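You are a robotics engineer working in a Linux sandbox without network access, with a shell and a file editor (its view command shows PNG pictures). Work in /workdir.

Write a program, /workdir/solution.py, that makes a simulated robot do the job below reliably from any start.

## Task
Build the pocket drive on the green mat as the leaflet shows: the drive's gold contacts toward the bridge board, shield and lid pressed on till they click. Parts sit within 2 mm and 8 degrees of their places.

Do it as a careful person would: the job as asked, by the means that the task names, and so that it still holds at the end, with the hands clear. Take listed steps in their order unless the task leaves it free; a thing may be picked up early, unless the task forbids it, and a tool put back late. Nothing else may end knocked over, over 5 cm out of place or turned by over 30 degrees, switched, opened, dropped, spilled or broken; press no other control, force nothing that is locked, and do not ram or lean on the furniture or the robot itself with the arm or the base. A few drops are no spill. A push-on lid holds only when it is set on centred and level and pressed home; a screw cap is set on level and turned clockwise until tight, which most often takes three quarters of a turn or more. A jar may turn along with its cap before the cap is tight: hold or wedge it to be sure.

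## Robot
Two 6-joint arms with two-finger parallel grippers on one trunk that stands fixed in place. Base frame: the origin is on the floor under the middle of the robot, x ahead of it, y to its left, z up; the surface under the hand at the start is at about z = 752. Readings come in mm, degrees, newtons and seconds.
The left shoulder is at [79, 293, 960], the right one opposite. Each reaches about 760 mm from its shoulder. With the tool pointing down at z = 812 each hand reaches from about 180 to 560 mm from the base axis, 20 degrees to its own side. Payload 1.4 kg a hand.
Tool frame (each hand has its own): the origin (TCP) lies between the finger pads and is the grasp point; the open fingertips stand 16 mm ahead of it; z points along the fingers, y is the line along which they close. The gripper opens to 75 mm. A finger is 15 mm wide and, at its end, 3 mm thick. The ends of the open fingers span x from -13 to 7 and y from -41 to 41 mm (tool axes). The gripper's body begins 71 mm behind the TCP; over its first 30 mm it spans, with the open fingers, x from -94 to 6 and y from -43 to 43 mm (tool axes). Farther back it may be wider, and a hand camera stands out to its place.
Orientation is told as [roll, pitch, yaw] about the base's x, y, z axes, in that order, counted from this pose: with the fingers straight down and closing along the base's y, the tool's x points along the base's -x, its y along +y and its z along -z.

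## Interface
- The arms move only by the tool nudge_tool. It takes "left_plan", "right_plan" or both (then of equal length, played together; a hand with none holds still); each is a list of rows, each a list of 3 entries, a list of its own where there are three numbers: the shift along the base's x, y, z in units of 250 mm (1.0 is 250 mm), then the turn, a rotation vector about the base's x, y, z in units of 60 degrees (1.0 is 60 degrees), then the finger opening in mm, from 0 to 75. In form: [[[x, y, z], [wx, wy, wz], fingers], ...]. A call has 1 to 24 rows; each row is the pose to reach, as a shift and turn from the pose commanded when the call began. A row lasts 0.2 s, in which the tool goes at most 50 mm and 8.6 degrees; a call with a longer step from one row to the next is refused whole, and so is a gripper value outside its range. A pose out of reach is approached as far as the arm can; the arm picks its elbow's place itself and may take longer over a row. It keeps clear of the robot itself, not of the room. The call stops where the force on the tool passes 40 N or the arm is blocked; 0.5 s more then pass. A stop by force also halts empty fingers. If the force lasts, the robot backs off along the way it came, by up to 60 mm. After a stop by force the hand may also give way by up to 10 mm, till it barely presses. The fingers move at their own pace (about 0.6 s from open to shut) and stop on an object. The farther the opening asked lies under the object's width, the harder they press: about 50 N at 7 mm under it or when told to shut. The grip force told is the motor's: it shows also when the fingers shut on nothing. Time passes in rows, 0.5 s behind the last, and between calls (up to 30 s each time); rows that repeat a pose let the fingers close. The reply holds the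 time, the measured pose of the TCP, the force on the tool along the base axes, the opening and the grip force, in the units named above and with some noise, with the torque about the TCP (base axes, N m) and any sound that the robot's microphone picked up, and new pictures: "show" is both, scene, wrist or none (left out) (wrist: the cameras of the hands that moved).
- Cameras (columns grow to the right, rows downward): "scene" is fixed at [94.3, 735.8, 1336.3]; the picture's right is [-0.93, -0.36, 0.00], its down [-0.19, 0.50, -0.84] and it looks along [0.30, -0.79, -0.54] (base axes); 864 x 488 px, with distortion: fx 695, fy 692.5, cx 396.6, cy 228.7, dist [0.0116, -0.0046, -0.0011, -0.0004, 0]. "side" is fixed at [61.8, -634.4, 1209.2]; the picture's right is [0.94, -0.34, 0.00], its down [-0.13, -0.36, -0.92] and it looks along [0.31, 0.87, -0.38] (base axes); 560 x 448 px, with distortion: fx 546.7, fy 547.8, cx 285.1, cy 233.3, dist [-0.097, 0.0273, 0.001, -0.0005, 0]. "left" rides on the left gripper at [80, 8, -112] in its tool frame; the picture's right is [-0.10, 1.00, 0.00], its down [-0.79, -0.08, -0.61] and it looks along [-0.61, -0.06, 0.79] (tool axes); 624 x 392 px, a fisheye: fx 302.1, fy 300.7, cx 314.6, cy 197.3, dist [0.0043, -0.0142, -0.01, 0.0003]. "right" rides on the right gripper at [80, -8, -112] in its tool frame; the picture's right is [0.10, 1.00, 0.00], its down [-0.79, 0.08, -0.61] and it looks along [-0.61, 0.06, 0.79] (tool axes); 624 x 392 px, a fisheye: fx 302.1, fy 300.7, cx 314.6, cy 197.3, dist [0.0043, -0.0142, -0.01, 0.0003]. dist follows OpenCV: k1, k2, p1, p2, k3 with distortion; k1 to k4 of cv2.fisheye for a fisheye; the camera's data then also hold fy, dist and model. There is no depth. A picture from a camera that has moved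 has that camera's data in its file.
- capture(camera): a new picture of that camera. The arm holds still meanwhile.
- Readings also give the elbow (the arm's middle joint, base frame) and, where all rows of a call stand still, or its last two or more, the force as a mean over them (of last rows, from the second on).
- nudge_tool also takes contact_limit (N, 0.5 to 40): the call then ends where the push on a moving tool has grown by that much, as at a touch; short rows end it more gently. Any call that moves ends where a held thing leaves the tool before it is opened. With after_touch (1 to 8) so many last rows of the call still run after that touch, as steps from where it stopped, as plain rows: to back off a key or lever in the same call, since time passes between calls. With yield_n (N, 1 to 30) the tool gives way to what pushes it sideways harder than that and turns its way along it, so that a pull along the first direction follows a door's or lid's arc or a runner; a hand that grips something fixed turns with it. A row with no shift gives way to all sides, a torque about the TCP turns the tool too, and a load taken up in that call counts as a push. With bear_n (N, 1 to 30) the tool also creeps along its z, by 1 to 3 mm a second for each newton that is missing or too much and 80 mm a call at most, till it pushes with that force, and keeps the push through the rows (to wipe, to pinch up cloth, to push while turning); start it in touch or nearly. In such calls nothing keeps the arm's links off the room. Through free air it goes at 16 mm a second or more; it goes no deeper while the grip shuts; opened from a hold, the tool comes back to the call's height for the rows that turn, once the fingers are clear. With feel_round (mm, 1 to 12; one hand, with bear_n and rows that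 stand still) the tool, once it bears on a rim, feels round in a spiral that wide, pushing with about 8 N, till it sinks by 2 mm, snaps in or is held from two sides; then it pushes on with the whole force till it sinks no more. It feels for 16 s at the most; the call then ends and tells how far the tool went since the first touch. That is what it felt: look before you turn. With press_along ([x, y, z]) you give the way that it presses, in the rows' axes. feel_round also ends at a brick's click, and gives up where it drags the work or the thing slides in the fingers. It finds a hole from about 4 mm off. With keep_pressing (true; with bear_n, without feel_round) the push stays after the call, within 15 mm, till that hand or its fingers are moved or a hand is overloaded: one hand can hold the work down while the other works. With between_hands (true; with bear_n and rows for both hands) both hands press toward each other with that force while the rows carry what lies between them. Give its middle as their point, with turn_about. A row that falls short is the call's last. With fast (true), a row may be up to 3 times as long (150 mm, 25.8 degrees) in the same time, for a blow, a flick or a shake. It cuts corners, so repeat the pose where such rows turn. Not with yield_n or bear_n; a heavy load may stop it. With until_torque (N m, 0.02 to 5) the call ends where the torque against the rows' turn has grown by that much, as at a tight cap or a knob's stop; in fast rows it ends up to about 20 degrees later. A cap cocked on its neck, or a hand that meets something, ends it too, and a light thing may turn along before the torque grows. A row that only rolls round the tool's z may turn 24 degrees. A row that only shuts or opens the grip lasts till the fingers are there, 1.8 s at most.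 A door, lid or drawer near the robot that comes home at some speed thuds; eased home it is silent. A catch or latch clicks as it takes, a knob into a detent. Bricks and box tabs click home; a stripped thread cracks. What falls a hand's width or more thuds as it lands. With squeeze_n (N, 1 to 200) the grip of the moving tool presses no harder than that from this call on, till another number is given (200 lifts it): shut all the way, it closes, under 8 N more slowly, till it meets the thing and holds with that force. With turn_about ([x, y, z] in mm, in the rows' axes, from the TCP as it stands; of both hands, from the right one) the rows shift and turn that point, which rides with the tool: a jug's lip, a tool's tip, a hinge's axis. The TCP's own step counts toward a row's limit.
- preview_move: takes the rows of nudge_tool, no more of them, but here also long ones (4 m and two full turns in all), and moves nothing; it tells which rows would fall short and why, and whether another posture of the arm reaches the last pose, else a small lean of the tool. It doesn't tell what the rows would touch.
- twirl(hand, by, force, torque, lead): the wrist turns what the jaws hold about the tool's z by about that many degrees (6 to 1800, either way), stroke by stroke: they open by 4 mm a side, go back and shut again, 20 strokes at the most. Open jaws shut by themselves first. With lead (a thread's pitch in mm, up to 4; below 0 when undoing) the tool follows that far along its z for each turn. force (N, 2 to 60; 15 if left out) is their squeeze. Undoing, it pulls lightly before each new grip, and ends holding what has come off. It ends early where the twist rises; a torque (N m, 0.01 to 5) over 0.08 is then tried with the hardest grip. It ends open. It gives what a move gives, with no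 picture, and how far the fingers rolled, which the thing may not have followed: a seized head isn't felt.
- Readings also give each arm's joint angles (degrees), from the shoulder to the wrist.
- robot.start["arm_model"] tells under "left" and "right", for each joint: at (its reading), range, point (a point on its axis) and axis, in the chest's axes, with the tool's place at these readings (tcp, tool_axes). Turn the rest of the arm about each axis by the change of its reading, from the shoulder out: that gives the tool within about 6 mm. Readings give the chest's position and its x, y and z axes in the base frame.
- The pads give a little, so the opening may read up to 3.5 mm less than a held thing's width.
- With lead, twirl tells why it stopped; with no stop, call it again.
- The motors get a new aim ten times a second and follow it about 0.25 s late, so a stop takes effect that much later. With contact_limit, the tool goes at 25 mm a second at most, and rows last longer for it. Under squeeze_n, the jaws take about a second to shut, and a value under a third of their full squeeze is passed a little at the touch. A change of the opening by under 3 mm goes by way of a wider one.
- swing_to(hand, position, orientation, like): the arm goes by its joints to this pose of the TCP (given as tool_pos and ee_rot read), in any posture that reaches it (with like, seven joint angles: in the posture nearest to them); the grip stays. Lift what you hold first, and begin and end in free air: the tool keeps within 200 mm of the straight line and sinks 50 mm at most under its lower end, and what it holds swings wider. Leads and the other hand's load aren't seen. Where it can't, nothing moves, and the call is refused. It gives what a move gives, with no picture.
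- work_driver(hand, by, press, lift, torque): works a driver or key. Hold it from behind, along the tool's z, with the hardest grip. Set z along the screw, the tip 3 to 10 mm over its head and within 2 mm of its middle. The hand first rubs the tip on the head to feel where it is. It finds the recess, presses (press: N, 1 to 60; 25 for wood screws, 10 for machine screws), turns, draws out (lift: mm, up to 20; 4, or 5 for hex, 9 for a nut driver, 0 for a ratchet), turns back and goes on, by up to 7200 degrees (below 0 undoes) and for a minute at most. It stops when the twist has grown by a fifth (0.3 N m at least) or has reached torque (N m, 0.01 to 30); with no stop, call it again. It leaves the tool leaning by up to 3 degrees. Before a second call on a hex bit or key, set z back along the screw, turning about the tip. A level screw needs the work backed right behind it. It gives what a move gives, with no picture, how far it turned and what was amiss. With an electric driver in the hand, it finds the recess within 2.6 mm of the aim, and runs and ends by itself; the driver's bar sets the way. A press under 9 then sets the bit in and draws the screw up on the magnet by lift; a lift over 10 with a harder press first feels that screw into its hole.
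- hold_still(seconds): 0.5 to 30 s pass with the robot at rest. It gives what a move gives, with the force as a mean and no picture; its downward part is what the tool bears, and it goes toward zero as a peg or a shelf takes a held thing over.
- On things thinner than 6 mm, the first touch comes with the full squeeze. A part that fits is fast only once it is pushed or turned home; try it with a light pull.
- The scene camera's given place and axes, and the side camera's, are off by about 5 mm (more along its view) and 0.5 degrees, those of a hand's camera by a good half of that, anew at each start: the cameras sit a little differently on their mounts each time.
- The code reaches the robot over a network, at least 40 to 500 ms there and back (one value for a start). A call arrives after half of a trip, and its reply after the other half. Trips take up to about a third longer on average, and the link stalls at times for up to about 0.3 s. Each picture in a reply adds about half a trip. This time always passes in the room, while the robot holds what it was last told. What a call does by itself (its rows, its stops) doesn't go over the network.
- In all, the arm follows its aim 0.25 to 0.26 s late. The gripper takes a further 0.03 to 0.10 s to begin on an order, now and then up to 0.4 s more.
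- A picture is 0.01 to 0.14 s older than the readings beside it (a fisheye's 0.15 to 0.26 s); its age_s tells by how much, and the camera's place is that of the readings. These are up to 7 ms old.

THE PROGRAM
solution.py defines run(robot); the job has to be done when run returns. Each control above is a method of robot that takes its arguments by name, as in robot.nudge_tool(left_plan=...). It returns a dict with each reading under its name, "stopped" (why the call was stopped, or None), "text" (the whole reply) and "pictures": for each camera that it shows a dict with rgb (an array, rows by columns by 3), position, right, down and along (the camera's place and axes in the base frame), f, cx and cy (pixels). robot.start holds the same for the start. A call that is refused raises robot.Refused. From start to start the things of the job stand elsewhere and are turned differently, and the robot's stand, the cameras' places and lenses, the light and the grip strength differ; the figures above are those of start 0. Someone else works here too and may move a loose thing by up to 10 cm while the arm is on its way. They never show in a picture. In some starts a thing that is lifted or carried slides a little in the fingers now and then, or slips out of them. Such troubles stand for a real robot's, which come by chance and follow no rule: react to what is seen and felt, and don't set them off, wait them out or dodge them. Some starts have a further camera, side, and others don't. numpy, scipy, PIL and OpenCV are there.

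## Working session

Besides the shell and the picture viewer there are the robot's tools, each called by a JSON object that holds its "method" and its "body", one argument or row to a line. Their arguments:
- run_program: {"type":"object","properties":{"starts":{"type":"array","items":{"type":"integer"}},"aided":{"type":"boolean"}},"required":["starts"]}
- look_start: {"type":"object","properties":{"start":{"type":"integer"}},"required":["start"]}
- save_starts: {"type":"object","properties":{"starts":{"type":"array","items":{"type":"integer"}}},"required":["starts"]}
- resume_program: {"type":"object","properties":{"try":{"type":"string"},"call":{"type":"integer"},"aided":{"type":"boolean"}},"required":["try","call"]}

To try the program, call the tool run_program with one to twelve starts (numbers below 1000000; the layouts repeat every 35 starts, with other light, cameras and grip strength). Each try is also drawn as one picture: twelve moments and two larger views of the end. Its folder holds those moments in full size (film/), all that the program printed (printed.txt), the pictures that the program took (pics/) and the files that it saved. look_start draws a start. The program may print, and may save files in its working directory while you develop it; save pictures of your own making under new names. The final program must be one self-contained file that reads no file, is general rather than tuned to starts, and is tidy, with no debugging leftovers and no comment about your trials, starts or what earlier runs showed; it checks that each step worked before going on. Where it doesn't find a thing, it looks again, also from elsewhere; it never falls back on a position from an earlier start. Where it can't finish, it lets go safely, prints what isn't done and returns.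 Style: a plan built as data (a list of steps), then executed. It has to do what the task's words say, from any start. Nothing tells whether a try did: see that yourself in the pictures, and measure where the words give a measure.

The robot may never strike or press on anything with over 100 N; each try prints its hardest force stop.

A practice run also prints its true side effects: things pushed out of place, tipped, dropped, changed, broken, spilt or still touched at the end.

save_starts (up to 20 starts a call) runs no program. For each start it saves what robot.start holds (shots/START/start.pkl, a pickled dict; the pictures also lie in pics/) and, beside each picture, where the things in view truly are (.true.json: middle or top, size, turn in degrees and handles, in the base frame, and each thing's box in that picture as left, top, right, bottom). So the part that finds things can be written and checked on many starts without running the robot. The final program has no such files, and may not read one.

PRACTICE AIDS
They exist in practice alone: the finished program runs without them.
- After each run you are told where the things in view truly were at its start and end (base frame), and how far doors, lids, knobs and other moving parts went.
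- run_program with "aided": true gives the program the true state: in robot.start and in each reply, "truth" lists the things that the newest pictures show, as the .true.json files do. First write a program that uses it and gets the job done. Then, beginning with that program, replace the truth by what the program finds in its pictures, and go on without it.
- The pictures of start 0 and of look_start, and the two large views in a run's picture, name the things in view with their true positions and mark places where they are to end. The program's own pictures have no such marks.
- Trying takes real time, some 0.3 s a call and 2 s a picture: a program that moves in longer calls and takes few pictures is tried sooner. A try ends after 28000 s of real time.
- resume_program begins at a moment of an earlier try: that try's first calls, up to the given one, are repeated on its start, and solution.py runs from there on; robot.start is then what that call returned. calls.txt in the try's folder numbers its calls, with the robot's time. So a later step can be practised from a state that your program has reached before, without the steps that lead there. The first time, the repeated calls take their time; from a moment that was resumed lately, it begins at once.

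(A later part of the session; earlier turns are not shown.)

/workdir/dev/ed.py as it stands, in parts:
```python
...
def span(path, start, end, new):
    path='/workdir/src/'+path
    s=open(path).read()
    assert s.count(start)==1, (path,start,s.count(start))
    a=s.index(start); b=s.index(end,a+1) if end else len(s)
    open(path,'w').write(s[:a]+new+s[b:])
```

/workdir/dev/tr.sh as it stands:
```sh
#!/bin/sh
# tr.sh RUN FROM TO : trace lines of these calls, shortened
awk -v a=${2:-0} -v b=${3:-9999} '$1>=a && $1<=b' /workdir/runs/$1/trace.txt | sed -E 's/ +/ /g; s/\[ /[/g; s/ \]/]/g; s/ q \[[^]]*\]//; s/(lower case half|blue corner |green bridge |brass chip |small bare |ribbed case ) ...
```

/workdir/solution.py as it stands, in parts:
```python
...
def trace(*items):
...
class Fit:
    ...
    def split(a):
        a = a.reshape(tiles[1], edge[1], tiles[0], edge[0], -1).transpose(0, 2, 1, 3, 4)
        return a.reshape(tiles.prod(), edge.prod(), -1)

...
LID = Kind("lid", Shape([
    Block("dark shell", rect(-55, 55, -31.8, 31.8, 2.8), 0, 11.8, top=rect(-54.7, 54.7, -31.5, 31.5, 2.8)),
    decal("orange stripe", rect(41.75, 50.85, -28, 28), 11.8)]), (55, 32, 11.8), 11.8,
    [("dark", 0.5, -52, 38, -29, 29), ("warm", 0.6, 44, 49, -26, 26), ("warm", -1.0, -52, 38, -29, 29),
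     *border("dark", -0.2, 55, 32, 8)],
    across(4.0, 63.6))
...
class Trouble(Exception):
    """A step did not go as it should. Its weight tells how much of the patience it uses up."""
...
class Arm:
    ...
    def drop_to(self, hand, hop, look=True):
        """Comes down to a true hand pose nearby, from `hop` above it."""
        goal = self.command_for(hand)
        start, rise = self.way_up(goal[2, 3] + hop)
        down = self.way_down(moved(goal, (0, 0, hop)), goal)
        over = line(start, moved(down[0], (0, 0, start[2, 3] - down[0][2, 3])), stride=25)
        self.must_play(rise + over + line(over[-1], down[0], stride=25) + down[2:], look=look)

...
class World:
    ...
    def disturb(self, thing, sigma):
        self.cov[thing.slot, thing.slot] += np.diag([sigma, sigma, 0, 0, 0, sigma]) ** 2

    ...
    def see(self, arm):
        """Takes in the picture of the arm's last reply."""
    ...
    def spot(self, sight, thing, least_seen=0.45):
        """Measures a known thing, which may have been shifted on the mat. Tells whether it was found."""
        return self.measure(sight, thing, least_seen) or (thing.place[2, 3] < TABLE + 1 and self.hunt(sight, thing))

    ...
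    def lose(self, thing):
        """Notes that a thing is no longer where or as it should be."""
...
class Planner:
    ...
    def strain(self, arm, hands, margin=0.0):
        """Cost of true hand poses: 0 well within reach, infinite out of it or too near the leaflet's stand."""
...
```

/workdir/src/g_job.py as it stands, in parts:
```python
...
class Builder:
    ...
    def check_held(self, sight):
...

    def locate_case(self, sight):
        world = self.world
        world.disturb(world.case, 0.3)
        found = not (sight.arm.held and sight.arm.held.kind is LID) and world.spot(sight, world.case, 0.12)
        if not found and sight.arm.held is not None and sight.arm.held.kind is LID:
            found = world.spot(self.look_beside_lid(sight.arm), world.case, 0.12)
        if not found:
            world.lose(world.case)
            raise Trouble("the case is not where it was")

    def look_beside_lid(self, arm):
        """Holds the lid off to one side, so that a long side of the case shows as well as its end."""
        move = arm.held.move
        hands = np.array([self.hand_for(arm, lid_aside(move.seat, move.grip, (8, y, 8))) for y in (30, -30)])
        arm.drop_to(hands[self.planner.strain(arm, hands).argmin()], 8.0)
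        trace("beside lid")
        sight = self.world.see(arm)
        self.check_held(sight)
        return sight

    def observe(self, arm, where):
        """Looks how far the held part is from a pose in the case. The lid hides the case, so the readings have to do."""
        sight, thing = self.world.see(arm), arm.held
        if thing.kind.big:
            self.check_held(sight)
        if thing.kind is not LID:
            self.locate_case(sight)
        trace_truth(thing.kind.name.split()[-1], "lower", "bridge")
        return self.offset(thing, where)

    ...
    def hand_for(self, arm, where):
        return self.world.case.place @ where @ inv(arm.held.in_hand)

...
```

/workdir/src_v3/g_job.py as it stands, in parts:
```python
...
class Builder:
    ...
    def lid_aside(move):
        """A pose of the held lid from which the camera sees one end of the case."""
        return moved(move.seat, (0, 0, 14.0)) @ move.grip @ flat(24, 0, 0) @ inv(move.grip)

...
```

```bash
cd /workdir && md5sum solution.py final_v8.py && diff -r src_v8 src; for r in 1407 192 128 183 201 124; do echo "== $r"; n=$(grep "beside lid" runs/035_start$r/trace.txt | head -1 | cut -d' ' -f1); V='^[0-9]+ (\. |held|=====|found|view|search|update lid|examined|move|pick|gripped)' W=110 dev/tr.sh 035_start$r $n $((n+45)) | grep -E "update case|not measured|hooked|laid|TROUBLE" | head -24; done
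```

```text
fbbe747d9937f6051b284ed880422de9  solution.py
7d2fe0857d6985de725db8400c0ca362  final_v8.py
diff -r src_v8/f_plan.py src/f_plan.py
31,33c31,33
< def lid_aside(seat, grip):
<     """A pose of the held lid from which the camera sees one end of the case."""
<     return moved(seat, (0, 0, 14.0)) @ grip @ flat(24, 0, 0) @ inv(grip)
---
> def lid_aside(seat, grip, shift=(24, 0, 0)):
>     """A pose of the held lid, shifted in the hand's frame, from which the camera sees past it to the case."""
>     return moved(seat, (0, 0, 14.0)) @ grip @ flat(*shift) @ inv(grip)
diff -r src_v8/g_job.py src/g_job.py
311c311,314
<         if not world.spot(sight, world.case, 0.12):
---
>         found = not (sight.arm.held and sight.arm.held.kind is LID) and world.spot(sight, world.case, 0.12)
>         if not found and sight.arm.held is not None and sight.arm.held.kind is LID:
>             found = world.spot(self.look_beside_lid(sight.arm), world.case, 0.12)
>         if not found:
313a317,326
> 
>     def look_beside_lid(self, arm):
>         """Holds the lid off to one side, so that a long side of the case shows as well as its end."""
>         move = arm.held.move
>         hands = np.array([self.hand_for(arm, lid_aside(move.seat, move.grip, (8, y, 8))) for y in (30, -30)])
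>         arm.drop_to(hands[self.planner.strain(arm, hands).argmin()], 8.0)
>         trace("beside lid")
>         sight = self.world.see(arm)
>         self.check_held(sight)
>         return sight
== 1407
166 update case [-0.44 0.44 1.77 1.52 -0.31 -0.01] 8.54 0.41 0.42
168 update case [-0.3 1.08 1.68 1.92 -0.08 -0.11] 9.89 0.38 0.39
170 hooked [3.18 0.25 7.23 0.01 4.47 -0.05] 3.08 pressing -0.04
171 laid [-3.09 0.44 0.19 0.31 0.81 0.53] pressing 2.83
174 update case [-1.2 0.8 0.75 -0.09 0.44 0.23] 2.37 0.32 1.00
== 192
203 update case [-0.18 0.22 0.29 -1. 0.74 0.19] 5.99 0.35 0.44
205 update case [-0.14 -0.34 1.02 -0.97 0.68 0.08] 4.77 0.37 0.44
207 hooked [3.17 0.15 7.77 -0.16 4.41 0.03] 3.67 pressing 0.63
208 laid [-2.74 0.27 0.05 -0.26 -0.31 -0.14] pressing 2.47
211 update case [-0.47 -0.1 0.36 -0.19 -1.12 -0.21] 12.85 0.30 1.00
== 128
166 update case [-0.61 -0.01 0.97 0.62 0.43 -0.18] 4.45 0.29 0.44
168 update case [-0.35 0.59 1.21 0.35 0.42 -0.04] 4.14 0.30 0.45
170 hooked [3.21 -0.21 6.88 -0.2 4.39 0.18] 2.81 pressing -0.27
171 laid [-2.01 0.46 3.01 0.18 4.66 0.33] pressing 4.89
173 update case [-4.2 0.01 0.25 -0.72 -0.14 0.17] 5.10 0.27 0.52
175 hooked [2.24 0.14 7.1 -0.2 4.72 0.3] 2.72 pressing -0.30
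176 laid [-1.23 -0.12 0.47 0.02 -0.12 -0.02] pressing 2.90
179 update case [-0.22 0.28 1.47 0.08 0.73 -0.02] 8.60 0.27 1.00
== 183
204 update case [-0.18 0.74 2.17 1.14 -0.46 -0.12] 9.91 0.34 0.38
206 update case [-0.04 0.85 1.86 1.22 -0.38 0.09] 8.20 0.33 0.38
208 hooked [2.39 0.13 6.48 -0.01 4.07 -0.1] 2.69 pressing -0.80
209 laid [-2.87 0.98 3.47 0.53 5.16 0.33] pressing 4.98
211 update case [-2.05 -0.65 0.66 -0.26 -0.37 -0.44] 2.97 0.34 0.46
213 hooked [2.63 1.56 9.65 0.4 4.45 -0.02] 5.52 pressing 2.09
215 update case [0.04 0.78 1.48 0.67 -0.68 0.47] 6.78 0.31 0.43
217 hooked [2.73 0.76 9.56 0.6 4.39 0.02] 5.48 pressing 1.92
219 update case [0.36 0.79 1.2 0.43 -0.6 0.06] 4.47 0.32 0.41
221 hooked [2.47 0.85 9.58 0.4 4.51 0.09] 5.39 pressing 2.02
223 update case [0.68 0.89 1.23 0.3 -0.5 0.17] 3.66 0.33 0.42
225 hooked [2.57 -0.04 7.03 0.1 4.48 0.16] 2.87 pressing -0.42
226 laid [-2.95 0.59 3.41 0.06 4.89 0.57] pressing 5.05
226 TROUBLE the lid does not go into its place 
235 update case [-1.56 0.49 2.63 0.79 1.82 -1.17] 24.25 0.37 0.62
238 update case [-1.82 -0.34 0.02 -0.37 -0.63 -0.1] 7.63 0.36 0.91
239 update case [-0.11 -0.37 0.1 0.83 -0.31 0.48] 7.34 0.37 0.85
240 update case [-0.19 -0.54 -1.08 0.36 -0.04 0.35] 4.48 0.35 0.86
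241 update case [-0.14 -0.43 -0.41 -0.27 -0.61 -0.54] 6.97 0.33 1.00
249 update case [-0.42 0.27 0.74 0.72 -0.08 0.02] 2.53 0.31 0.41
== 201
220 update case [-0. -0.7 1.59 -0.16 0.54 -0.17] 5.04 0.30 0.44
222 update case [-0.05 0.02 1.15 -0.2 0.75 0.01] 3.60 0.31 0.44
224 hooked [3.38 -0.21 7.29 0.11 4.51 -0.02] 3.11 pressing -0.02
225 laid [-1.66 0.39 0.15 0.45 -0.34 -0.02] pressing 2.20
228 update case [-1.06 -0.02 -0. -0.63 -0.6 0.] 4.25 0.34 1.00
== 124
193 update case [0.46 -0.03 0.81 -0.26 0.22 -0.17] 2.14 0.30 0.41
195 update case [0.1 0.07 0.72 -0.03 0.29 -0.04] 1.63 0.30 0.43
197 hooked [4. 0.06 6.54 0.09 4.23 0.01] 2.60 pressing -0.44
198 laid [-4.15 -0.01 3.17 -0.37 4.77 -0.15] pressing 5.18
200 update case [-2.14 0.24 0.41 -0.43 -0.05 -0.06] 1.69 0.24 0.49
202 hooked [2.12 -0.96 6.82 -0.14 4.16 -0.01] 2.96 pressing -0.66
203 laid [-4.36 -0.29 3.07 0.04 4.63 -0.25] pressing 5.04
205 update case [-2.21 0.16 0.04 0.11 -0.41 0.41] 2.26 0.27 0.51
207 hooked [3.06 0.37 7.01 -0.15 4.25 0.01] 3.07 pressing -0.05
208 laid [-3.91 0.5 3.38 -0.17 4.12 -0.46] pressing 5.17
210 update case [-1.12 1.08 0.03 -0.28 -0.31 0.25] 1.79 0.37 0.54
212 hooked [2.77 0.53 7.81 -0.31 4.26 -0.03] 3.86 pressing 0.65
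213 laid [-3.35 -0.02 0.41 -0.36 -0.03 -0.5] pressing 2.98
216 update case [-0.55 0.07 1.77 0.32 0.9 -0.1] 12.69 0.32 1.00
```

```bash
cd /workdir/dev && python - <<'E'
from ed import *
span('g_job.py','    def locate_case(self, sight):','    def observe(self', '''    def locate_case(self, sight):
        world, held = self.world, sight.arm.held
        world.disturb(world.case, 0.3)
        found = world.spot(sight, world.case, 0.12)
        if not found and held is not None and held.kind is LID:
            found = world.spot(self.look_beside_lid(held.move), world.case, 0.12)
        if not found:
            world.lose(world.case)
            raise Trouble("the case is not where it was")

    def look_beside_lid(self, move):
        """Holds the lid off to one side, so that a long side of the case shows as well as its end."""
        arm = move.arm
        hands = np.array([self.hand_for(arm, lid_aside(move.seat, move.grip, (8, y, 8))) for y in (30, -30)])
        arm.drop_to(hands[self.planner.strain(arm, hands).argmin()], 8.0)
        trace("beside lid")
        self.check_held(sight := self.world.see(arm))
        return sight

''')
E
cd /workdir && python dev/tidy.py /workdir/solution.py && rm -rf src_v9 && cp -r src src_v9 && cp solution.py final_v9.py && diff final_v8.py solution.py; md5sum solution.py; grep -c -i "trace(" solution.py; grep -n "trace(" solution.py | cut -c1-100; python -c "import importlib.util as u; s=u.spec_from_file_location('s','/workdir/solution.py'); m=u.module_from_spec(s); s.loader.exec_module(m); print(m.run)"
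```

```text
unused: []
2565 lines; longest 125 ; over 125: 0 ; trace left: 0
1610,1612c1610,1612
< def lid_aside(seat, grip):
<     """A pose of the held lid from which the camera sees one end of the case."""
<     return moved(seat, (0, 0, 14.0)) @ grip @ flat(24, 0, 0) @ inv(grip)
---
> def lid_aside(seat, grip, shift=(24, 0, 0)):
>     """A pose of the held lid, shifted in the hand's frame, from which the camera sees past it to the case."""
>     return moved(seat, (0, 0, 14.0)) @ grip @ flat(*shift) @ inv(grip)
2221c2221
<         world = self.world
---
>         world, held = self.world, sight.arm.held
2223c2223,2226
<         if not world.spot(sight, world.case, 0.12):
---
>         found = world.spot(sight, world.case, 0.12)
>         if not found and held is not None and held.kind is LID:
>             found = world.spot(self.look_beside_lid(held.move), world.case, 0.12)
>         if not found:
2225a2229,2236
> 
>     def look_beside_lid(self, move):
>         """Holds the lid off to one side, so that a long side of the case shows as well as its end."""
>         arm = move.arm
>         hands = np.array([self.hand_for(arm, lid_aside(move.seat, move.grip, (8, y, 8))) for y in (30, -30)])
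>         arm.drop_to(hands[self.planner.strain(arm, hands).argmin()], 8.0)
>         self.check_held(sight := self.world.see(arm))
>         return sight
5f3cc91a863c845b41a7f561f494b6aa  solution.py
2
351:        white = np.linalg.cholesky(inv(scatter + np.eye(3) * (1 + 0.03 * np.trace(scatter)))).as
1423:        reach = 2 * sight.view.focal[0] * math.sqrt(np.trace(doubt[:3, :3])) / norm(T[:3, 3])Traceback (most recent call last):
  File "<string>", line 1, in <module>
    import importlib.util as u; s=u.spec_from_file_location('s','/workdir/solution.py'); m=u.module_from_spec(s); s.loader.exec_module(m); print(m.run)
                                                                                                                  ~~~~~~~~~~~~~~~~~~~~^^^
  File "<frozen importlib._bootstrap_external>", line 1023, in exec_module
  File "<frozen importlib._bootstrap>", line 488, in _call_with_frames_removed
  File "/workdir/solution.py", line 469, in <module>
    @dataclass(eq=False)
     ~~~~~~~~~^^^^^^^^^^
    return _process_class(cls, init, repr, eq, order, unsafe_hash,
                          frozen, match_args, kw_only, slots,
                          weakref_slot)
    and _is_type(type, cls, dataclasses, dataclasses.KW_ONLY,
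        ~~~~~~~~^^^^^^^^^^^^^^^^^^^^^^^^^^^^^^^^^^^^^^^^^^^^^
                 _is_kw_only))):
                 ^^^^^^^^^^^^
    ns = sys.modules.get(cls.__module__).__dict__
         ^^^^^^^^^^^^^^^^^^^^^^^^^^^^^^^^^^^^^^^^
AttributeError: 'NoneType' object has no attribute '__dict__'. Did you mean: '__dir__'?
```

```bash
cd /workdir && grep -n -E '^    [a-z_]+: "' src/*.py; sed -n 466,492p solution.py
```

```text
src/c_parts.py:74:    sort: "Kind" = None
    sink: float = 0.0


@dataclass(eq=False)
class Kind:
    """A sort of part, or one of the wrong ways in which such a part may lie (`sort` is that part, `up` its top side).

    `half` is half its length and width, and its height. `marks` are the (colour, weight, x0, x1, y0, y1) that give it
    away from above, at height `face`. `misfit` is the most that a fit of its shape may leave unexplained. `turns` are
    the rotations that tip it past its balance, toward upright.
    """
    name: str
    shape: Shape
    half: tuple
    face: float
    marks: list
    holds: list
    misfit: float = 0.48
    period: int = 360
    sort: "Kind" = None
    up: tuple = (0, 0, 1)
    turns: list = ()

    def __post_init__(self):
        self.sort = self.sort or self

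    @property
```

```bash
cd /workdir && sed -i 's/    sort: "Kind" = None/    sort: object = None/' src/c_parts.py && python dev/tidy.py /workdir/solution.py && rm -rf src_v9 && cp -r src src_v9 && cp solution.py final_v9.py && md5sum solution.py && python -c "import importlib.util as u; s=u.spec_from_file_location('s','/workdir/solution.py'); m=u.module_from_spec(s); s.loader.exec_module(m); print(m.run)" && python -c "g={'__name__':'x'}; exec(open('/workdir/solution.py').read(),g); print(g['run'])" && ls runs | sed 's/.*start//' | sort -n | uniq | tail -12 | tr '\n' ' '
```

```text
unused: []
2565 lines; longest 125 ; over 125: 0 ; trace left: 0
57d58644d973ce8fb8302fd7d6a43a80  solution.py
<function run at 0x7ff5712b0a40>
<function run at 0x7f81d8775260>
205 206 1000 1101 1203 1305 1407 1509 1611 1713 1815 1917 
```

{"method": "run_program", "body": {
  "starts": [2100,2137,2175,2213,2251,2289,2327,2364,2403,2441,2479,2517],
  "aided": false
}}

```text
start 2100: the program ran to its end; ended at 425 s after 149 calls; force stops 0; side effects: none; picture: runs/036_start2100/film.png
truly, at the start (base frame, mm): lower case half middle [381.0, -3.0, 758.0], turned -84.0 degrees; blue corner bumper middle [455.0, 75.0, 758.0], turned 170.0 degrees; blue corner bumper middle [414.0, 108.0, 758.0], turned 45.0 degrees; blue corner bumper middle [375.0, 150.0, 758.0], turned -99.0 degrees; blue corner bumper middle [292.0, -11.0, 758.0], turned -87.0 degrees; green bridge board middle [269.0, 247.0, 770.0], turned -91.0 degrees; small bare drive middle [339.0, 246.0, 770.0], turned -91.0 degrees; brass chip shield middle [220.0, 248.0, 769.0], turned -91.0 degrees; ribbed case lid middle [472.0, -73.0, 758.0], turned -83.0 degrees; donor board middle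 [265.0, -235.0, 770.0], turned -90.0 degrees; board rest middle [265.0, -235.0, 759.0], turned -90.0 degrees; parts board middle [289.0, 247.0, 761.0], turned -91.0 degrees; burnt board middle [450.0, -230.0, 756.0], turned -90.0 degrees; brass thumb screw middle [240.0, -380.0, 773.0], turned -90.0 degrees; screw rest middle [240.0, -380.0, 759.0], turned -90.0 degrees; head stack middle [275.0, 423.0, 773.0], turned -90.0 degrees
truly, at the end (base frame, mm): lower case half middle [379.0, -3.0, 758.0], turned -84.0 degrees; blue corner bumper middle [351.0, 40.0, 761.0], turned 97.0 degrees; blue corner bumper middle [397.0, 45.0, 761.0], turned 6.0 degrees; blue corner bumper middle [359.0, -29.0, 761.0], turned -174.0 degrees; blue corner bumper middle [405.0, -24.0, 761.0], turned -84.0 degrees; green bridge board middle [384.0, -45.0, 761.0], turned -84.0 degrees; small bare drive middle [378.0, 8.0, 762.0], turned -83.0 degrees; brass chip shield middle [392.0, -44.0, 761.0], turned -84.0 degrees; ribbed case lid middle [379.0, -3.0, 764.0], turned -84.0 degrees; brass thumb screw middle [240.0, -380.0, 773.0], turned -90.0 degrees; head stack middle [275.0, 423.0, 773.0], turned -90.0 degrees; screw rest middle [240.0, -380.0, 759.0], turned -90.0 degrees; blue magnet yoke middle [275.0, 486.0, 769.0], turned -90.0 degrees; parts board middle [275.0, 470.0, 764.0], turned -90.0 degrees; donor board middle [265.0, -235.0, 770.0], turned -90.0 degrees; silver magnet yoke middle [275.0, 528.0, 771.0], turned -90.0 degrees
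The pocket drive is built.

start 2137: the program ran to its end; ended at 435 s after 150 calls; force stops 0; side effects: none; picture: runs/036_start2137/film.png
truly, at the start (base frame, mm): lower case half middle [325.0, -59.0, 758.0], turned -136.0 degrees; blue corner bumper middle [313.0, 45.0, 758.0], turned -105.0 degrees; blue corner bumper middle [447.0, -88.0, 758.0], turned -163.0 degrees; blue corner bumper middle [510.0, -70.0, 758.0], turned 24.0 degrees; blue corner bumper middle [228.0, 50.0, 758.0], turned 174.0 degrees; green bridge board middle [331.0, 169.0, 770.0], turned -79.0 degrees; small bare drive middle [400.0, 183.0, 770.0], turned -79.0 degrees; brass chip shield middle [282.0, 160.0, 769.0], turned -79.0 degrees; ribbed case lid middle [462.0, 23.0, 758.0], turned -101.0 degrees; parts board middle [350.0, 173.0, 761.0], turned -79.0 degrees; donor board middle [265.0, -285.0, 770.0], turned -90.0 degrees; board rest middle [265.0, -285.0, 759.0], turned -90.0 degrees; head stack middle [275.0, 373.0, 773.0], turned -90.0 degrees; burnt board middle [450.0, -280.0, 756.0], turned -90.0 degrees; clear service cover middle [445.0, 420.0, 773.0], turned -90.0 degrees; parts board middle [275.0, 420.0, 764.0], turned -90.0 degrees
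truly, at the end (base frame, mm): lower case half middle [347.0, 3.0, 758.0], turned -133.0 degrees; blue corner bumper middle [347.0, -31.0, 761.0], turned -133.0 degrees; blue corner bumper middle [362.0, 52.0, 761.0], turned 47.0 degrees; blue corner bumper middle [396.0, 20.0, 761.0], turned -43.0 degrees; blue corner bumper middle [314.0, 1.0, 761.0], turned 137.0 degrees; green bridge board middle [317.0, -29.0, 761.0], turned -134.0 degrees; small bare drive middle [355.0, 11.0, 762.0], turned -134.0 degrees; brass chip shield middle [324.0, -34.0, 761.0], turned -134.0 degrees; ribbed case lid middle [347.0, 3.0, 764.0], turned -134.0 degrees; head stack middle [275.0, 373.0, 773.0], turned -90.0 degrees; brass thumb screw middle [240.0, -430.0, 773.0], turned -90.0 degrees; blue magnet yoke middle [275.0, 436.0, 769.0], turned -90.0 degrees; parts board middle [275.0, 420.0, 764.0], turned -90.0 degrees; donor board middle [265.0, -285.0, 770.0], turned -90.0 degrees; screw rest middle [240.0, -430.0, 759.0], turned -90.0 degrees; silver magnet yoke middle [275.0, 478.0, 771.0], turned -90.0 degrees
The pocket drive is built.

start 2175: the program ran to its end; ended at 511 s after 171 calls; force stops 0; side effects: none; picture: runs/036_start2175/film.png
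truly, at the start (base frame, mm): lower case half middle [537.0, -4.0, 758.0], turned 147.0 degrees; blue corner bumper middle [357.0, 44.0, 758.0], turned 73.0 degrees; blue corner bumper middle [529.0, 249.0, 758.0], turned -59.0 degrees; blue corner bumper middle [556.0, -95.0, 758.0], turned -84.0 degrees; blue corner bumper middle [419.0, 30.0, 758.0], turned -22.0 degrees; green bridge board middle [471.0, 142.0, 770.0], turned -89.0 degrees; small bare drive middle [541.0, 144.0, 770.0], turned -89.0 degrees; brass chip shield middle [421.0, 141.0, 769.0], turned -89.0 degrees; ribbed case lid middle [426.0, -162.0, 758.0], turned 109.0 degrees; silver magnet yoke middle [375.0, 478.0, 771.0], turned -90.0 degrees; blue magnet yoke middle [375.0, 436.0, 769.0], turned -90.0 degrees; parts board middle [375.0, 420.0, 764.0], turned -90.0 degrees; white air filter middle [350.0, 600.0, 760.0], turned -100.0 degrees; head stack middle [375.0, 373.0, 773.0], turned -90.0 degrees; donor board middle [365.0, -285.0, 770.0], turned -90.0 degrees; board rest middle [365.0, -285.0, 759.0], turned -90.0 degrees
truly, at the end (base frame, mm): lower case half middle [346.0, -29.0, 758.0], turned -150.0 degrees; blue corner bumper middle [398.0, -26.0, 761.0], turned -60.0 degrees; blue corner bumper middle [374.0, 14.0, 761.0], turned 30.0 degrees; blue corner bumper middle [313.0, -21.0, 761.0], turned 120.0 degrees; blue corner bumper middle [336.0, -61.0, 761.0], turned -150.0 degrees; green bridge board middle [309.0, -50.0, 761.0], turned -150.0 degrees; small bare drive middle [355.0, -23.0, 762.0], turned -150.0 degrees; brass chip shield middle [313.0, -57.0, 761.0], turned -150.0 degrees; ribbed case lid middle [346.0, -29.0, 764.0], turned -150.0 degrees; brass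 thumb screw middle [340.0, -430.0, 773.0], turned -90.0 degrees; head stack middle [375.0, 373.0, 773.0], turned -90.0 degrees; blue magnet yoke middle [375.0, 436.0, 769.0], turned -90.0 degrees; screw rest middle [340.0, -430.0, 759.0], turned -90.0 degrees; parts board middle [375.0, 420.0, 764.0], turned -90.0 degrees; donor board middle [365.0, -285.0, 770.0], turned -90.0 degrees; silver magnet yoke middle [375.0, 478.0, 771.0], turned -90.0 degrees
bumper 3 into its pocket: the bumper is not where it was
The pocket drive is built.

start 2213: the program ran to its end; ended at 844 s after 262 calls; force stops 0; side effects: none; picture: runs/036_start2213/film.png
truly, at the start (base frame, mm): lower case half middle [381.0, 95.0, 758.0], turned -93.0 degrees; blue corner bumper middle [517.0, -119.0, 758.0], turned -127.0 degrees; blue corner bumper middle [485.0, -43.0, 758.0], turned -162.0 degrees; blue corner bumper middle [503.0, -194.0, 758.0], turned 21.0 degrees; blue corner bumper middle [384.0, -29.0, 758.0], turned -141.0 degrees; green bridge board middle [519.0, 70.0, 770.0], turned -101.0 degrees; small bare drive middle [587.0, 57.0, 770.0], turned -101.0 degrees; brass chip shield middle [470.0, 80.0, 769.0], turned -101.0 degrees; ribbed case lid middle [601.0, -89.0, 758.0], turned -70.0 degrees; head stack middle [425.0, 273.0, 773.0], turned -90.0 degrees; donor board middle [415.0, -385.0, 770.0], turned -90.0 degrees; board rest middle [415.0, -385.0, 759.0], turned -90.0 degrees; parts board middle [425.0, 320.0, 764.0], turned -90.0 degrees; blue magnet yoke middle [425.0, 336.0, 769.0], turned -90.0 degrees; parts board middle [538.0, 67.0, 761.0], turned -101.0 degrees; silver magnet yoke middle [425.0, 378.0, 771.0], turned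 -90.0 degrees
truly, at the end (base frame, mm): lower case half middle [377.0, 109.0, 758.0], turned -94.0 degrees; blue corner bumper middle [357.0, 156.0, 761.0], turned 87.0 degrees; blue corner bumper middle [403.0, 153.0, 761.0], turned -4.0 degrees; blue corner bumper middle [352.0, 86.0, 761.0], turned 176.0 degrees; blue corner bumper middle [398.0, 83.0, 761.0], turned -94.0 degrees; green bridge board middle [374.0, 66.0, 761.0], turned -93.0 degrees; small bare drive middle [377.0, 120.0, 762.0], turned -94.0 degrees; brass chip shield middle [382.0, 66.0, 761.0], turned -4.0 degrees; ribbed case lid middle [377.0, 109.0, 764.0], turned -93.0 degrees; donor board middle [415.0, -385.0, 770.0], turned -90.0 degrees; silver magnet yoke middle [425.0, 378.0, 771.0], turned -90.0 degrees; blue magnet yoke middle [425.0, 336.0, 769.0], turned -90.0 degrees; board rest middle [415.0, -385.0, 759.0], turned -90.0 degrees; parts board middle [425.0, 320.0, 764.0], turned -90.0 degrees; head stack middle [425.0, 273.0, 773.0], turned -90.0 degrees; brass thumb screw middle [390.0, -530.0, 773.0], turned -90.0 degrees
lid on: the lid does not go into its place
The pocket drive is built.

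start 2251: the program ran to its end; ended at 707 s after 246 calls; force stops 0; side effects: none; picture: runs/036_start2251/film.png
truly, at the start (base frame, mm): lower case half middle [591.0, 109.0, 758.0], turned 96.0 degrees; blue corner bumper middle [445.0, 81.0, 758.0], turned -73.0 degrees; blue corner bumper middle [367.0, 46.0, 758.0], turned -5.0 degrees; blue corner bumper middle [441.0, -47.0, 758.0], turned 15.0 degrees; blue corner bumper middle [409.0, 111.0, 758.0], turned -27.0 degrees; green bridge board middle [436.0, 256.0, 770.0], turned -96.0 degrees; small bare drive middle [505.0, 250.0, 770.0], turned -96.0 degrees; brass chip shield middle [386.0, 262.0, 769.0], turned -96.0 degrees; ribbed case lid middle [568.0, -46.0, 758.0], turned -51.0 degrees; donor board middle [365.0, -235.0, 770.0], turned -90.0 degrees; board rest middle [365.0, -235.0, 759.0], turned -90.0 degrees; parts board middle [456.0, 255.0, 761.0], turned -96.0 degrees; burnt board middle [550.0, -230.0, 756.0], turned -90.0 degrees; brass thumb screw middle [340.0, -380.0, 773.0], turned -90.0 degrees; head stack middle [375.0, 423.0, 773.0], turned -90.0 degrees; screw rest middle [340.0, -380.0, 759.0], turned -90.0 degrees
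truly, at the end (base frame, mm): lower case half middle [342.0, -59.0, 758.0], turned 60.0 degrees; blue corner bumper middle [374.0, -50.0, 761.0], turned -30.0 degrees; blue corner bumper middle [334.0, -26.0, 761.0], turned 60.0 degrees; blue corner bumper middle [339.0, -110.0, 761.0], turned -120.0 degrees; blue corner bumper middle [299.0, -87.0, 761.0], turned 150.0 degrees; green bridge board middle [364.0, -22.0, 761.0], turned 59.0 degrees; small bare drive middle [337.0, -68.0, 762.0], turned 60.0 degrees; brass chip shield middle [356.0, -18.0, 761.0], turned -31.0 degrees; ribbed case lid middle [342.0, -59.0, 764.0], turned 59.0 degrees; brass thumb screw middle [340.0, -380.0, 773.0], turned -90.0 degrees; head stack middle [375.0, 423.0, 773.0], turned -90.0 degrees; screw rest middle [340.0, -380.0, 759.0], turned -90.0 degrees; blue magnet yoke middle [375.0, 486.0, 769.0], turned -90.0 degrees; parts board middle [375.0, 470.0, 764.0], turned -90.0 degrees; donor board middle [365.0, -235.0, 770.0], turned -90.0 degrees; silver magnet yoke middle [375.0, 528.0, 771.0], turned -90.0 degrees
drive between the bumpers, contacts toward the board: the left arm stopped in row 10 (left hand): the held thing left the tool
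lid on: the left arm stopped in row 24 (left hand): the held thing left the tool
The pocket drive is built.

start 2289: the program ran to its end; ended at 513 s after 176 calls; force stops 0; side effects: none; picture: runs/036_start2289/film.png
truly, at the start (base frame, mm): lower case half middle [379.0, 31.0, 758.0], turned 78.0 degrees; blue corner bumper middle [255.0, 260.0, 758.0], turned -110.0 degrees; blue corner bumper middle [293.0, 92.0, 758.0], turned 39.0 degrees; blue corner bumper middle [426.0, -113.0, 758.0], turned 130.0 degrees; blue corner bumper middle [286.0, 285.0, 758.0], turned -14.0 degrees; green bridge board middle [419.0, 221.0, 770.0], turned -96.0 degrees; small bare drive middle [488.0, 215.0, 770.0], turned -96.0 degrees; brass chip shield middle [369.0, 227.0, 769.0], turned -96.0 degrees; ribbed case lid middle [492.0, 33.0, 758.0], turned -89.0 degrees; brass thumb screw middle [290.0, -380.0, 773.0], turned -90.0 degrees; screw rest middle [290.0, -380.0, 759.0], turned -90.0 degrees; head stack middle [325.0, 423.0, 773.0], turned -90.0 degrees; donor board middle [315.0, -235.0, 770.0], turned -90.0 degrees; board rest middle [315.0, -235.0, 759.0], turned -90.0 degrees; parts board middle [439.0, 220.0, 761.0], turned -96.0 degrees; scrap tray middle [340.0, -577.0, 763.0], turned -90.0 degrees
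truly, at the end (base frame, mm): lower case half middle [378.0, 29.0, 758.0], turned 78.0 degrees; blue corner bumper middle [406.0, 48.0, 761.0], turned -12.0 degrees; blue corner bumper middle [391.0, -21.0, 761.0], turned -103.0 degrees; blue corner bumper middle [361.0, 57.0, 761.0], turned 78.0 degrees; blue corner bumper middle [346.0, -11.0, 761.0], turned 168.0 degrees; green bridge board middle [387.0, 71.0, 761.0], turned 78.0 degrees; small bare drive middle [375.0, 18.0, 762.0], turned 78.0 degrees; brass chip shield middle [379.0, 72.0, 761.0], turned 169.0 degrees; ribbed case lid middle [378.0, 29.0, 765.0], turned 78.0 degrees; brass thumb screw middle [290.0, -380.0, 773.0], turned -90.0 degrees; head stack middle [325.0, 423.0, 773.0], turned -90.0 degrees; screw rest middle [290.0, -380.0, 759.0], turned -90.0 degrees; blue magnet yoke middle [325.0, 486.0, 769.0], turned -90.0 degrees; parts board middle [325.0, 470.0, 764.0], turned -90.0 degrees; donor board middle [315.0, -235.0, 770.0], turned -90.0 degrees; silver magnet yoke middle [325.0, 528.0, 771.0], turned -90.0 degrees
bumper 4 into its pocket: the bumper is not where it was
The pocket drive is built.

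start 2327: the program ran to its end; ended at 623 s after 202 calls; force stops 0; side effects: none; picture: runs/036_start2327/film.png
truly, at the start (base frame, mm): lower case half middle [586.0, -15.0, 758.0], turned 100.0 degrees; blue corner bumper middle [367.0, 194.0, 758.0], turned 72.0 degrees; blue corner bumper middle [511.0, -73.0, 758.0], turned 24.0 degrees; blue corner bumper middle [431.0, 187.0, 758.0], turned -129.0 degrees; blue corner bumper middle [428.0, 65.0, 758.0], turned 83.0 degrees; green bridge board middle [538.0, 132.0, 770.0], turned -90.0 degrees; small bare drive middle [608.0, 132.0, 770.0], turned -90.0 degrees; brass chip shield middle [488.0, 133.0, 769.0], turned -90.0 degrees; ribbed case lid middle [433.0, -111.0, 758.0], turned -87.0 degrees; head stack middle [425.0, 323.0, 773.0], turned -90.0 degrees; parts board middle [558.0, 133.0, 761.0], turned -90.0 degrees; parts board middle [425.0, 370.0, 764.0], turned -90.0 degrees; blue magnet yoke middle [425.0, 386.0, 769.0], turned -90.0 degrees; donor board middle [415.0, -335.0, 770.0], turned -90.0 degrees; board rest middle [415.0, -335.0, 759.0], turned -90.0 degrees; silver magnet yoke middle [425.0, 428.0, 771.0], turned -90.0 degrees
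truly, at the end (base frame, mm): lower case half middle [394.0, 11.0, 758.0], turned 179.0 degrees; blue corner bumper middle [441.0, 33.0, 761.0], turned 0.0 degrees; blue corner bumper middle [440.0, -13.0, 761.0], turned -91.0 degrees; blue corner bumper middle [370.0, -12.0, 761.0], turned 179.0 degrees; blue corner bumper middle [370.0, 35.0, 761.0], turned 89.0 degrees; green bridge board middle [352.0, 12.0, 761.0], turned 179.0 degrees; small bare drive middle [405.0, 10.0, 762.0], turned 179.0 degrees; brass chip shield middle [352.0, 4.0, 761.0], turned -91.0 degrees; ribbed case lid middle [394.0, 11.0, 764.0], turned 179.0 degrees; donor board middle [415.0, -335.0, 770.0], turned -90.0 degrees; brass thumb screw middle [390.0, -480.0, 773.0], turned -90.0 degrees; blue magnet yoke middle [425.0, 386.0, 769.0], turned -90.0 degrees; head stack middle [425.0, 323.0, 773.0], turned -90.0 degrees; silver magnet yoke middle [425.0, 428.0, 771.0], turned -90.0 degrees; board rest middle [415.0, -335.0, 759.0], turned -90.0 degrees; parts board middle [425.0, 370.0, 764.0], turned -90.0 degrees
bridge board onto its pins: the bridge board does not sit in the fingers as it should
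bumper 2 into its pocket: the bumper is not where it was
The pocket drive is built.

start 2364: the program ran to its end; ended at 587 s after 204 calls; force stops 0; side effects: none; picture: runs/036_start2364/film.png
truly, at the start (base frame, mm): lower case half middle [386.0, -25.0, 758.0], turned 116.0 degrees; blue corner bumper middle [673.0, 206.0, 758.0], turned -128.0 degrees; blue corner bumper middle [434.0, 240.0, 758.0], turned -102.0 degrees; blue corner bumper middle [349.0, 66.0, 758.0], turned -12.0 degrees; blue corner bumper middle [478.0, -63.0, 758.0], turned 146.0 degrees; green bridge board middle [463.0, 136.0, 770.0], turned -77.0 degrees; small bare drive middle [531.0, 152.0, 770.0], turned -77.0 degrees; brass chip shield middle [414.0, 126.0, 769.0], turned -77.0 degrees; ribbed case lid middle [555.0, -34.0, 758.0], turned -106.0 degrees; parts board middle [482.0, 141.0, 761.0], turned -77.0 degrees; donor board middle [415.0, -335.0, 770.0], turned -90.0 degrees; head stack middle [425.0, 323.0, 773.0], turned -90.0 degrees; board rest middle [415.0, -335.0, 759.0], turned -90.0 degrees; parts board middle [425.0, 370.0, 764.0], turned -90.0 degrees; blue magnet yoke middle [425.0, 386.0, 769.0], turned -90.0 degrees; silver magnet yoke middle [425.0, 428.0, 771.0], turned -90.0 degrees
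truly, at the end (base frame, mm): lower case half middle [386.0, -26.0, 758.0], turned 116.0 degrees; blue corner bumper middle [397.0, 6.0, 761.0], turned 26.0 degrees; blue corner bumper middle [427.0, -57.0, 761.0], turned -64.0 degrees; blue corner bumper middle [355.0, -14.0, 761.0], turned 116.0 degrees; blue corner bumper middle [386.0, -77.0, 761.0], turned -154.0 degrees; green bridge board middle [368.0, 13.0, 761.0], turned 115.0 degrees; small bare drive middle [391.0, -35.0, 762.0], turned 116.0 degrees; brass chip shield middle [361.0, 9.0, 761.0], turned 24.0 degrees; ribbed case lid middle [386.0, -26.0, 764.0], turned 116.0 degrees; donor board middle [415.0, -335.0, 770.0], turned -90.0 degrees; brass thumb screw middle [390.0, -480.0, 773.0], turned -90.0 degrees; blue magnet yoke middle [425.0, 386.0, 769.0], turned -90.0 degrees; head stack middle [425.0, 323.0, 773.0], turned -90.0 degrees; silver magnet yoke middle [425.0, 428.0, 771.0], turned -90.0 degrees; board rest middle [415.0, -335.0, 759.0], turned -90.0 degrees; parts board middle [425.0, 370.0, 764.0], turned -90.0 degrees
bumper 3 into its pocket: the bumper does not sit in the fingers as it should
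The pocket drive is built.

start 2403: the program ran to its end; ended at 500 s after 171 calls; force stops 0; side effects: none; picture: runs/036_start2403/film.png
truly, at the start (base frame, mm): lower case half middle [426.0, -101.0, 758.0], turned 14.0 degrees; blue corner bumper middle [529.0, -203.0, 758.0], turned -99.0 degrees; blue corner bumper middle [273.0, -132.0, 758.0], turned -165.0 degrees; blue corner bumper middle [325.0, -55.0, 758.0], turned -61.0 degrees; blue corner bumper middle [354.0, 163.0, 758.0], turned -22.0 degrees; green bridge board middle [377.0, 69.0, 770.0], turned -85.0 degrees; small bare drive middle [446.0, 76.0, 770.0], turned -85.0 degrees; brass chip shield middle [327.0, 64.0, 769.0], turned -85.0 degrees; ribbed case lid middle [383.0, -241.0, 758.0], turned 90.0 degrees; parts board middle [397.0, 71.0, 761.0], turned -85.0 degrees; donor board middle [315.0, -385.0, 770.0], turned -90.0 degrees; board rest middle [315.0, -385.0, 759.0], turned -90.0 degrees; head stack middle [325.0, 273.0, 773.0], turned -90.0 degrees; burnt board middle [500.0, -380.0, 756.0], turned -90.0 degrees; parts board middle [325.0, 320.0, 764.0], turned -90.0 degrees; blue magnet yoke middle [325.0, 336.0, 769.0], turned -90.0 degrees
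truly, at the end (base frame, mm): lower case half middle [361.0, -112.0, 758.0], turned 29.0 degrees; blue corner bumper middle [310.0, -114.0, 761.0], turned 119.0 degrees; blue corner bumper middle [332.0, -155.0, 761.0], turned -151.0 degrees; blue corner bumper middle [371.0, -80.0, 761.0], turned 29.0 degrees; blue corner bumper middle [394.0, -121.0, 761.0], turned -61.0 degrees; green bridge board middle [399.0, -91.0, 761.0], turned 30.0 degrees; small bare drive middle [351.0, -117.0, 762.0], turned 29.0 degrees; brass chip shield middle [394.0, -85.0, 761.0], turned 30.0 degrees; ribbed case lid middle [361.0, -112.0, 764.0], turned 29.0 degrees; donor board middle [315.0, -385.0, 770.0], turned -90.0 degrees; silver magnet yoke middle [325.0, 378.0, 771.0], turned -90.0 degrees; blue magnet yoke middle [325.0, 336.0, 769.0], turned -90.0 degrees; board rest middle [315.0, -385.0, 759.0], turned -90.0 degrees; parts board middle [325.0, 320.0, 764.0], turned -90.0 degrees; head stack middle [325.0, 273.0, 773.0], turned -90.0 degrees; brass thumb screw middle [290.0, -530.0, 773.0], turned -90.0 degrees
The pocket drive is built.

start 2441: the program ran to its end; ended at 539 s after 171 calls; force stops 0; side effects: none; picture: runs/036_start2441/film.png
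truly, at the start (base frame, mm): lower case half middle [563.0, -3.0, 758.0], turned 29.0 degrees; blue corner bumper middle [340.0, -29.0, 758.0], turned -3.0 degrees; blue corner bumper middle [352.0, 4.0, 758.0], turned 117.0 degrees; blue corner bumper middle [329.0, 85.0, 758.0], turned -90.0 degrees; blue corner bumper middle [580.0, -89.0, 758.0], turned -151.0 degrees; green bridge board middle [452.0, 194.0, 770.0], turned -80.0 degrees; small bare drive middle [521.0, 206.0, 770.0], turned -80.0 degrees; brass chip shield middle [402.0, 186.0, 769.0], turned -80.0 degrees; ribbed case lid middle [393.0, -176.0, 758.0], turned 159.0 degrees; blue magnet yoke middle [375.0, 436.0, 769.0], turned -90.0 degrees; donor board middle [365.0, -285.0, 770.0], turned -90.0 degrees; silver magnet yoke middle [375.0, 478.0, 771.0], turned -90.0 degrees; head stack middle [375.0, 373.0, 773.0], turned -90.0 degrees; board rest middle [365.0, -285.0, 759.0], turned -90.0 degrees; parts board middle [375.0, 420.0, 764.0], turned -90.0 degrees; white air filter middle [350.0, 600.0, 760.0], turned -100.0 degrees
truly, at the end (base frame, mm): lower case half middle [416.0, 52.0, 758.0], turned -29.0 degrees; blue corner bumper middle [386.0, 95.0, 761.0], turned 62.0 degrees; blue corner bumper middle [364.0, 54.0, 761.0], turned 152.0 degrees; blue corner bumper middle [448.0, 61.0, 761.0], turned -29.0 degrees; blue corner bumper middle [426.0, 20.0, 761.0], turned -119.0 degrees; green bridge board middle [454.0, 32.0, 761.0], turned -29.0 degrees; small bare drive middle [406.0, 57.0, 762.0], turned -29.0 degrees; brass chip shield middle [457.0, 39.0, 761.0], turned -29.0 degrees; ribbed case lid middle [416.0, 52.0, 764.0], turned -28.0 degrees; brass thumb screw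 middle [340.0, -430.0, 773.0], turned -90.0 degrees; head stack middle [375.0, 373.0, 773.0], turned -90.0 degrees; blue magnet yoke middle [375.0, 436.0, 769.0], turned -90.0 degrees; screw rest middle [340.0, -430.0, 759.0], turned -90.0 degrees; donor board middle [365.0, -285.0, 770.0], turned -90.0 degrees; parts board middle [375.0, 420.0, 764.0], turned -90.0 degrees; silver magnet yoke middle [375.0, 478.0, 771.0], turned -90.0 degrees
The pocket drive is built.

start 2479: the program ran to its end; ended at 421 s after 158 calls; force stops 0; side effects: none; picture: runs/036_start2479/film.png
truly, at the start (base frame, mm): lower case half middle [440.0, 114.0, 758.0], turned 124.0 degrees; blue corner bumper middle [331.0, 300.0, 758.0], turned 120.0 degrees; blue corner bumper middle [453.0, 339.0, 758.0], turned 173.0 degrees; blue corner bumper middle [344.0, 10.0, 758.0], turned 96.0 degrees; blue corner bumper middle [393.0, -65.0, 758.0], turned 111.0 degrees; green bridge board middle [447.0, 258.0, 770.0], turned -91.0 degrees; small bare drive middle [517.0, 258.0, 770.0], turned -91.0 degrees; brass chip shield middle [397.0, 260.0, 769.0], turned -91.0 degrees; ribbed case lid middle [551.0, -65.0, 758.0], turned -86.0 degrees; parts board middle [467.0, 258.0, 761.0], turned -91.0 degrees; head stack middle [375.0, 423.0, 773.0], turned -90.0 degrees; donor board middle [365.0, -235.0, 770.0], turned -90.0 degrees; board rest middle [365.0, -235.0, 759.0], turned -90.0 degrees; parts board middle [375.0, 470.0, 764.0], turned -90.0 degrees; blue magnet yoke middle [375.0, 486.0, 769.0], turned -90.0 degrees; silver magnet yoke middle [375.0, 528.0, 771.0], turned -90.0 degrees
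truly, at the end (base frame, mm): lower case half middle [441.0, 111.0, 758.0], turned 124.0 degrees; blue corner bumper middle [408.0, 119.0, 761.0], turned 124.0 degrees; blue corner bumper middle [448.0, 60.0, 761.0], turned -146.0 degrees; blue corner bumper middle [447.0, 145.0, 761.0], turned 34.0 degrees; blue corner bumper middle [486.0, 86.0, 761.0], turned -55.0 degrees; green bridge board middle [417.0, 147.0, 761.0], turned 124.0 degrees; small bare drive middle [447.0, 102.0, 762.0], turned 124.0 degrees; brass chip shield middle [411.0, 142.0, 761.0], turned 34.0 degrees; ribbed case lid middle [441.0, 111.0, 764.0], turned 124.0 degrees; brass thumb screw middle [340.0, -380.0, 773.0], turned -90.0 degrees; head stack middle [375.0, 423.0, 773.0], turned -90.0 degrees; screw rest middle [340.0, -380.0, 759.0], turned -90.0 degrees; blue magnet yoke middle [375.0, 486.0, 769.0], turned -90.0 degrees; parts board middle [375.0, 470.0, 764.0], turned -90.0 degrees; donor board middle [365.0, -235.0, 770.0], turned -90.0 degrees; silver magnet yoke middle [375.0, 528.0, 771.0], turned -90.0 degrees
The pocket drive is built.

start 2517: the program ran to its end; ended at 478 s after 164 calls; force stops 0; side effects: none; picture: runs/036_start2517/film.png
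truly, at the start (base frame, mm): lower case half middle [466.0, 57.0, 758.0], turned 179.0 degrees; blue corner bumper middle [336.0, -46.0, 758.0], turned -149.0 degrees; blue corner bumper middle [302.0, -113.0, 758.0], turned -112.0 degrees; blue corner bumper middle [244.0, -57.0, 758.0], turned -54.0 degrees; blue corner bumper middle [450.0, -25.0, 758.0], turned 67.0 degrees; green bridge board middle [378.0, 201.0, 770.0], turned -87.0 degrees; small bare drive middle [448.0, 206.0, 770.0], turned -87.0 degrees; brass chip shield middle [328.0, 199.0, 769.0], turned -87.0 degrees; ribbed case lid middle [497.0, -115.0, 758.0], turned -140.0 degrees; parts board middle [398.0, 203.0, 761.0], turned -87.0 degrees; donor board middle [315.0, -285.0, 770.0], turned -90.0 degrees; board rest middle [315.0, -285.0, 759.0], turned -90.0 degrees; head stack middle [325.0, 373.0, 773.0], turned -90.0 degrees; burnt board middle [500.0, -280.0, 756.0], turned -90.0 degrees; brass thumb screw middle [290.0, -430.0, 773.0], turned -90.0 degrees; parts board middle [325.0, 420.0, 764.0], turned -90.0 degrees
truly, at the end (base frame, mm): lower case half middle [361.0, 40.0, 758.0], turned 149.0 degrees; blue corner bumper middle [328.0, 33.0, 761.0], turned 149.0 degrees; blue corner bumper middle [352.0, 72.0, 761.0], turned 59.0 degrees; blue corner bumper middle [412.0, 35.0, 761.0], turned -31.0 degrees; blue corner bumper middle [389.0, -4.0, 761.0], turned -120.0 degrees; green bridge board middle [324.0, 62.0, 761.0], turned 148.0 degrees; small bare drive middle [370.0, 34.0, 762.0], turned 149.0 degrees; brass chip shield middle [321.0, 55.0, 761.0], turned 149.0 degrees; ribbed case lid middle [361.0, 40.0, 764.0], turned 149.0 degrees; brass thumb screw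 middle [290.0, -430.0, 773.0], turned -90.0 degrees; head stack middle [325.0, 373.0, 773.0], turned -90.0 degrees; blue magnet yoke middle [325.0, 436.0, 769.0], turned -90.0 degrees; parts board middle [325.0, 420.0, 764.0], turned -90.0 degrees; screw rest middle [290.0, -430.0, 759.0], turned -90.0 degrees; donor board middle [315.0, -285.0, 770.0], turned -90.0 degrees; silver magnet yoke middle [325.0, 478.0, 771.0], turned -90.0 degrees
The pocket drive is built.
```

```bash
cd /workdir && python - <<'E'
import math
# start: case, 4 bumpers, board, drive, shield, lid  as (x, y, yaw), copied from the "truly, at the end" lines
D={2100:"379 -3 -84|351 40 97|397 45 6|359 -29 -174|405 -24 -84|384 -45 -84|378 8 -83|392 -44 -84|379 -3 -84",
2137:"347 3 -133|347 -31 -133|362 52 47|396 20 -43|314 1 137|317 -29 -134|355 11 -134|324 -34 -134|347 3 -134",
2175:"346 -29 -150|398 -26 -60|374 14 30|313 -21 120|336 -61 -150|309 -50 -150|355 -23 -150|313 -57 -150|346 -29 -150",
2213:"377 109 -94|357 156 87|403 153 -4|352 86 176|398 83 -94|374 66 -93|377 120 -94|382 66 -4|377 109 -93",
2251:"342 -59 60|374 -50 -30|334 -26 60|339 -110 -120|299 -87 150|364 -22 59|337 -68 60|356 -18 -31|342 -59 59",
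2289:"378 29 78|406 48 -12|391 -21 -103|361 57 78|346 -11 168|387 71 78|375 18 78|379 72 169|378 29 78",
2327:"394 11 179|441 33 0|440 -13 -91|370 -12 179|370 35 89|352 12 179|405 10 179|352 4 -91|394 11 179",
2364:"386 -26 116|397 6 26|427 -57 -64|355 -14 116|386 -77 -154|368 13 115|391 -35 116|361 9 24|386 -26 116",
2403:"361 -112 29|310 -114 119|332 -155 -151|371 -80 29|394 -121 -61|399 -91 30|351 -117 29|394 -85 30|361 -112 29",
2441:"416 52 -29|386 95 62|364 54 152|448 61 -29|426 20 -119|454 32 -29|406 57 -29|457 39 -29|416 52 -28",
2479:"441 111 124|408 119 124|448 60 -146|447 145 34|486 86 -55|417 147 124|447 102 124|411 142 34|441 111 124",
2517:"361 40 149|328 33 149|352 72 59|412 35 -31|389 -4 -120|324 62 148|370 34 149|321 55 149|361 40 149"}
B=[(24,23,0),(-46,23,90),(-46,-23,180),(24,-23,270)]
S=[B]*4+[[(42.95,0,0)],[(-11,0,0)],[(42.2,8.15,a) for a in (0,90,180,270)],[(0,0,0)]]
for k,s in D.items():
    c,*ps=[tuple(map(float,p.split())) for p in s.split('|')]; a=math.radians(c[2]); out=[]
    for (x,y,t),seats in zip(ps,S):
        u,v=(x-c[0])*math.cos(a)+(y-c[1])*math.sin(a),-(x-c[0])*math.sin(a)+(y-c[1])*math.cos(a)
        out.append(min((round(math.hypot(u-q[0],v-q[1]),2),abs((t-c[2]-q[2]+180)%360-180)) for q in seats))
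    print(k,'worst %.1f mm, %.0f deg'%(max(o[0] for o in out),max(o[1] for o in out)))
import cv2,numpy as np
ims=[]
for k in D:
    im=cv2.imread(f'runs/036_start{k}/film.png')[620:980,0:640]; im=cv2.resize(im,(480,270),interpolation=cv2.INTER_AREA); cv2.putText(im,str(k),(4,22),0,.7,(0,0,255),2); ims.append(im)
cv2.imwrite('view/s1.png',np.vstack([np.hstack(ims[i:i+3]) for i in range(0,12,3)]))
E
md5sum solution.py runs/036_start2100/solution.py
```

```text
2100 worst 0.9 mm, 1 deg
2137 worst 1.2 mm, 1 deg
2175 worst 0.7 mm, 0 deg
2213 worst 0.8 mm, 1 deg
2251 worst 0.7 mm, 1 deg
2289 worst 0.8 mm, 1 deg
2327 worst 1.0 mm, 1 deg
2364 worst 1.1 mm, 2 deg
2403 worst 1.0 mm, 1 deg
2441 worst 1.1 mm, 1 deg
2479 worst 1.3 mm, 1 deg
2517 worst 1.1 mm, 1 deg
57d58644d973ce8fb8302fd7d6a43a80  solution.py
57d58644d973ce8fb8302fd7d6a43a80  runs/036_start2100/solution.py
```

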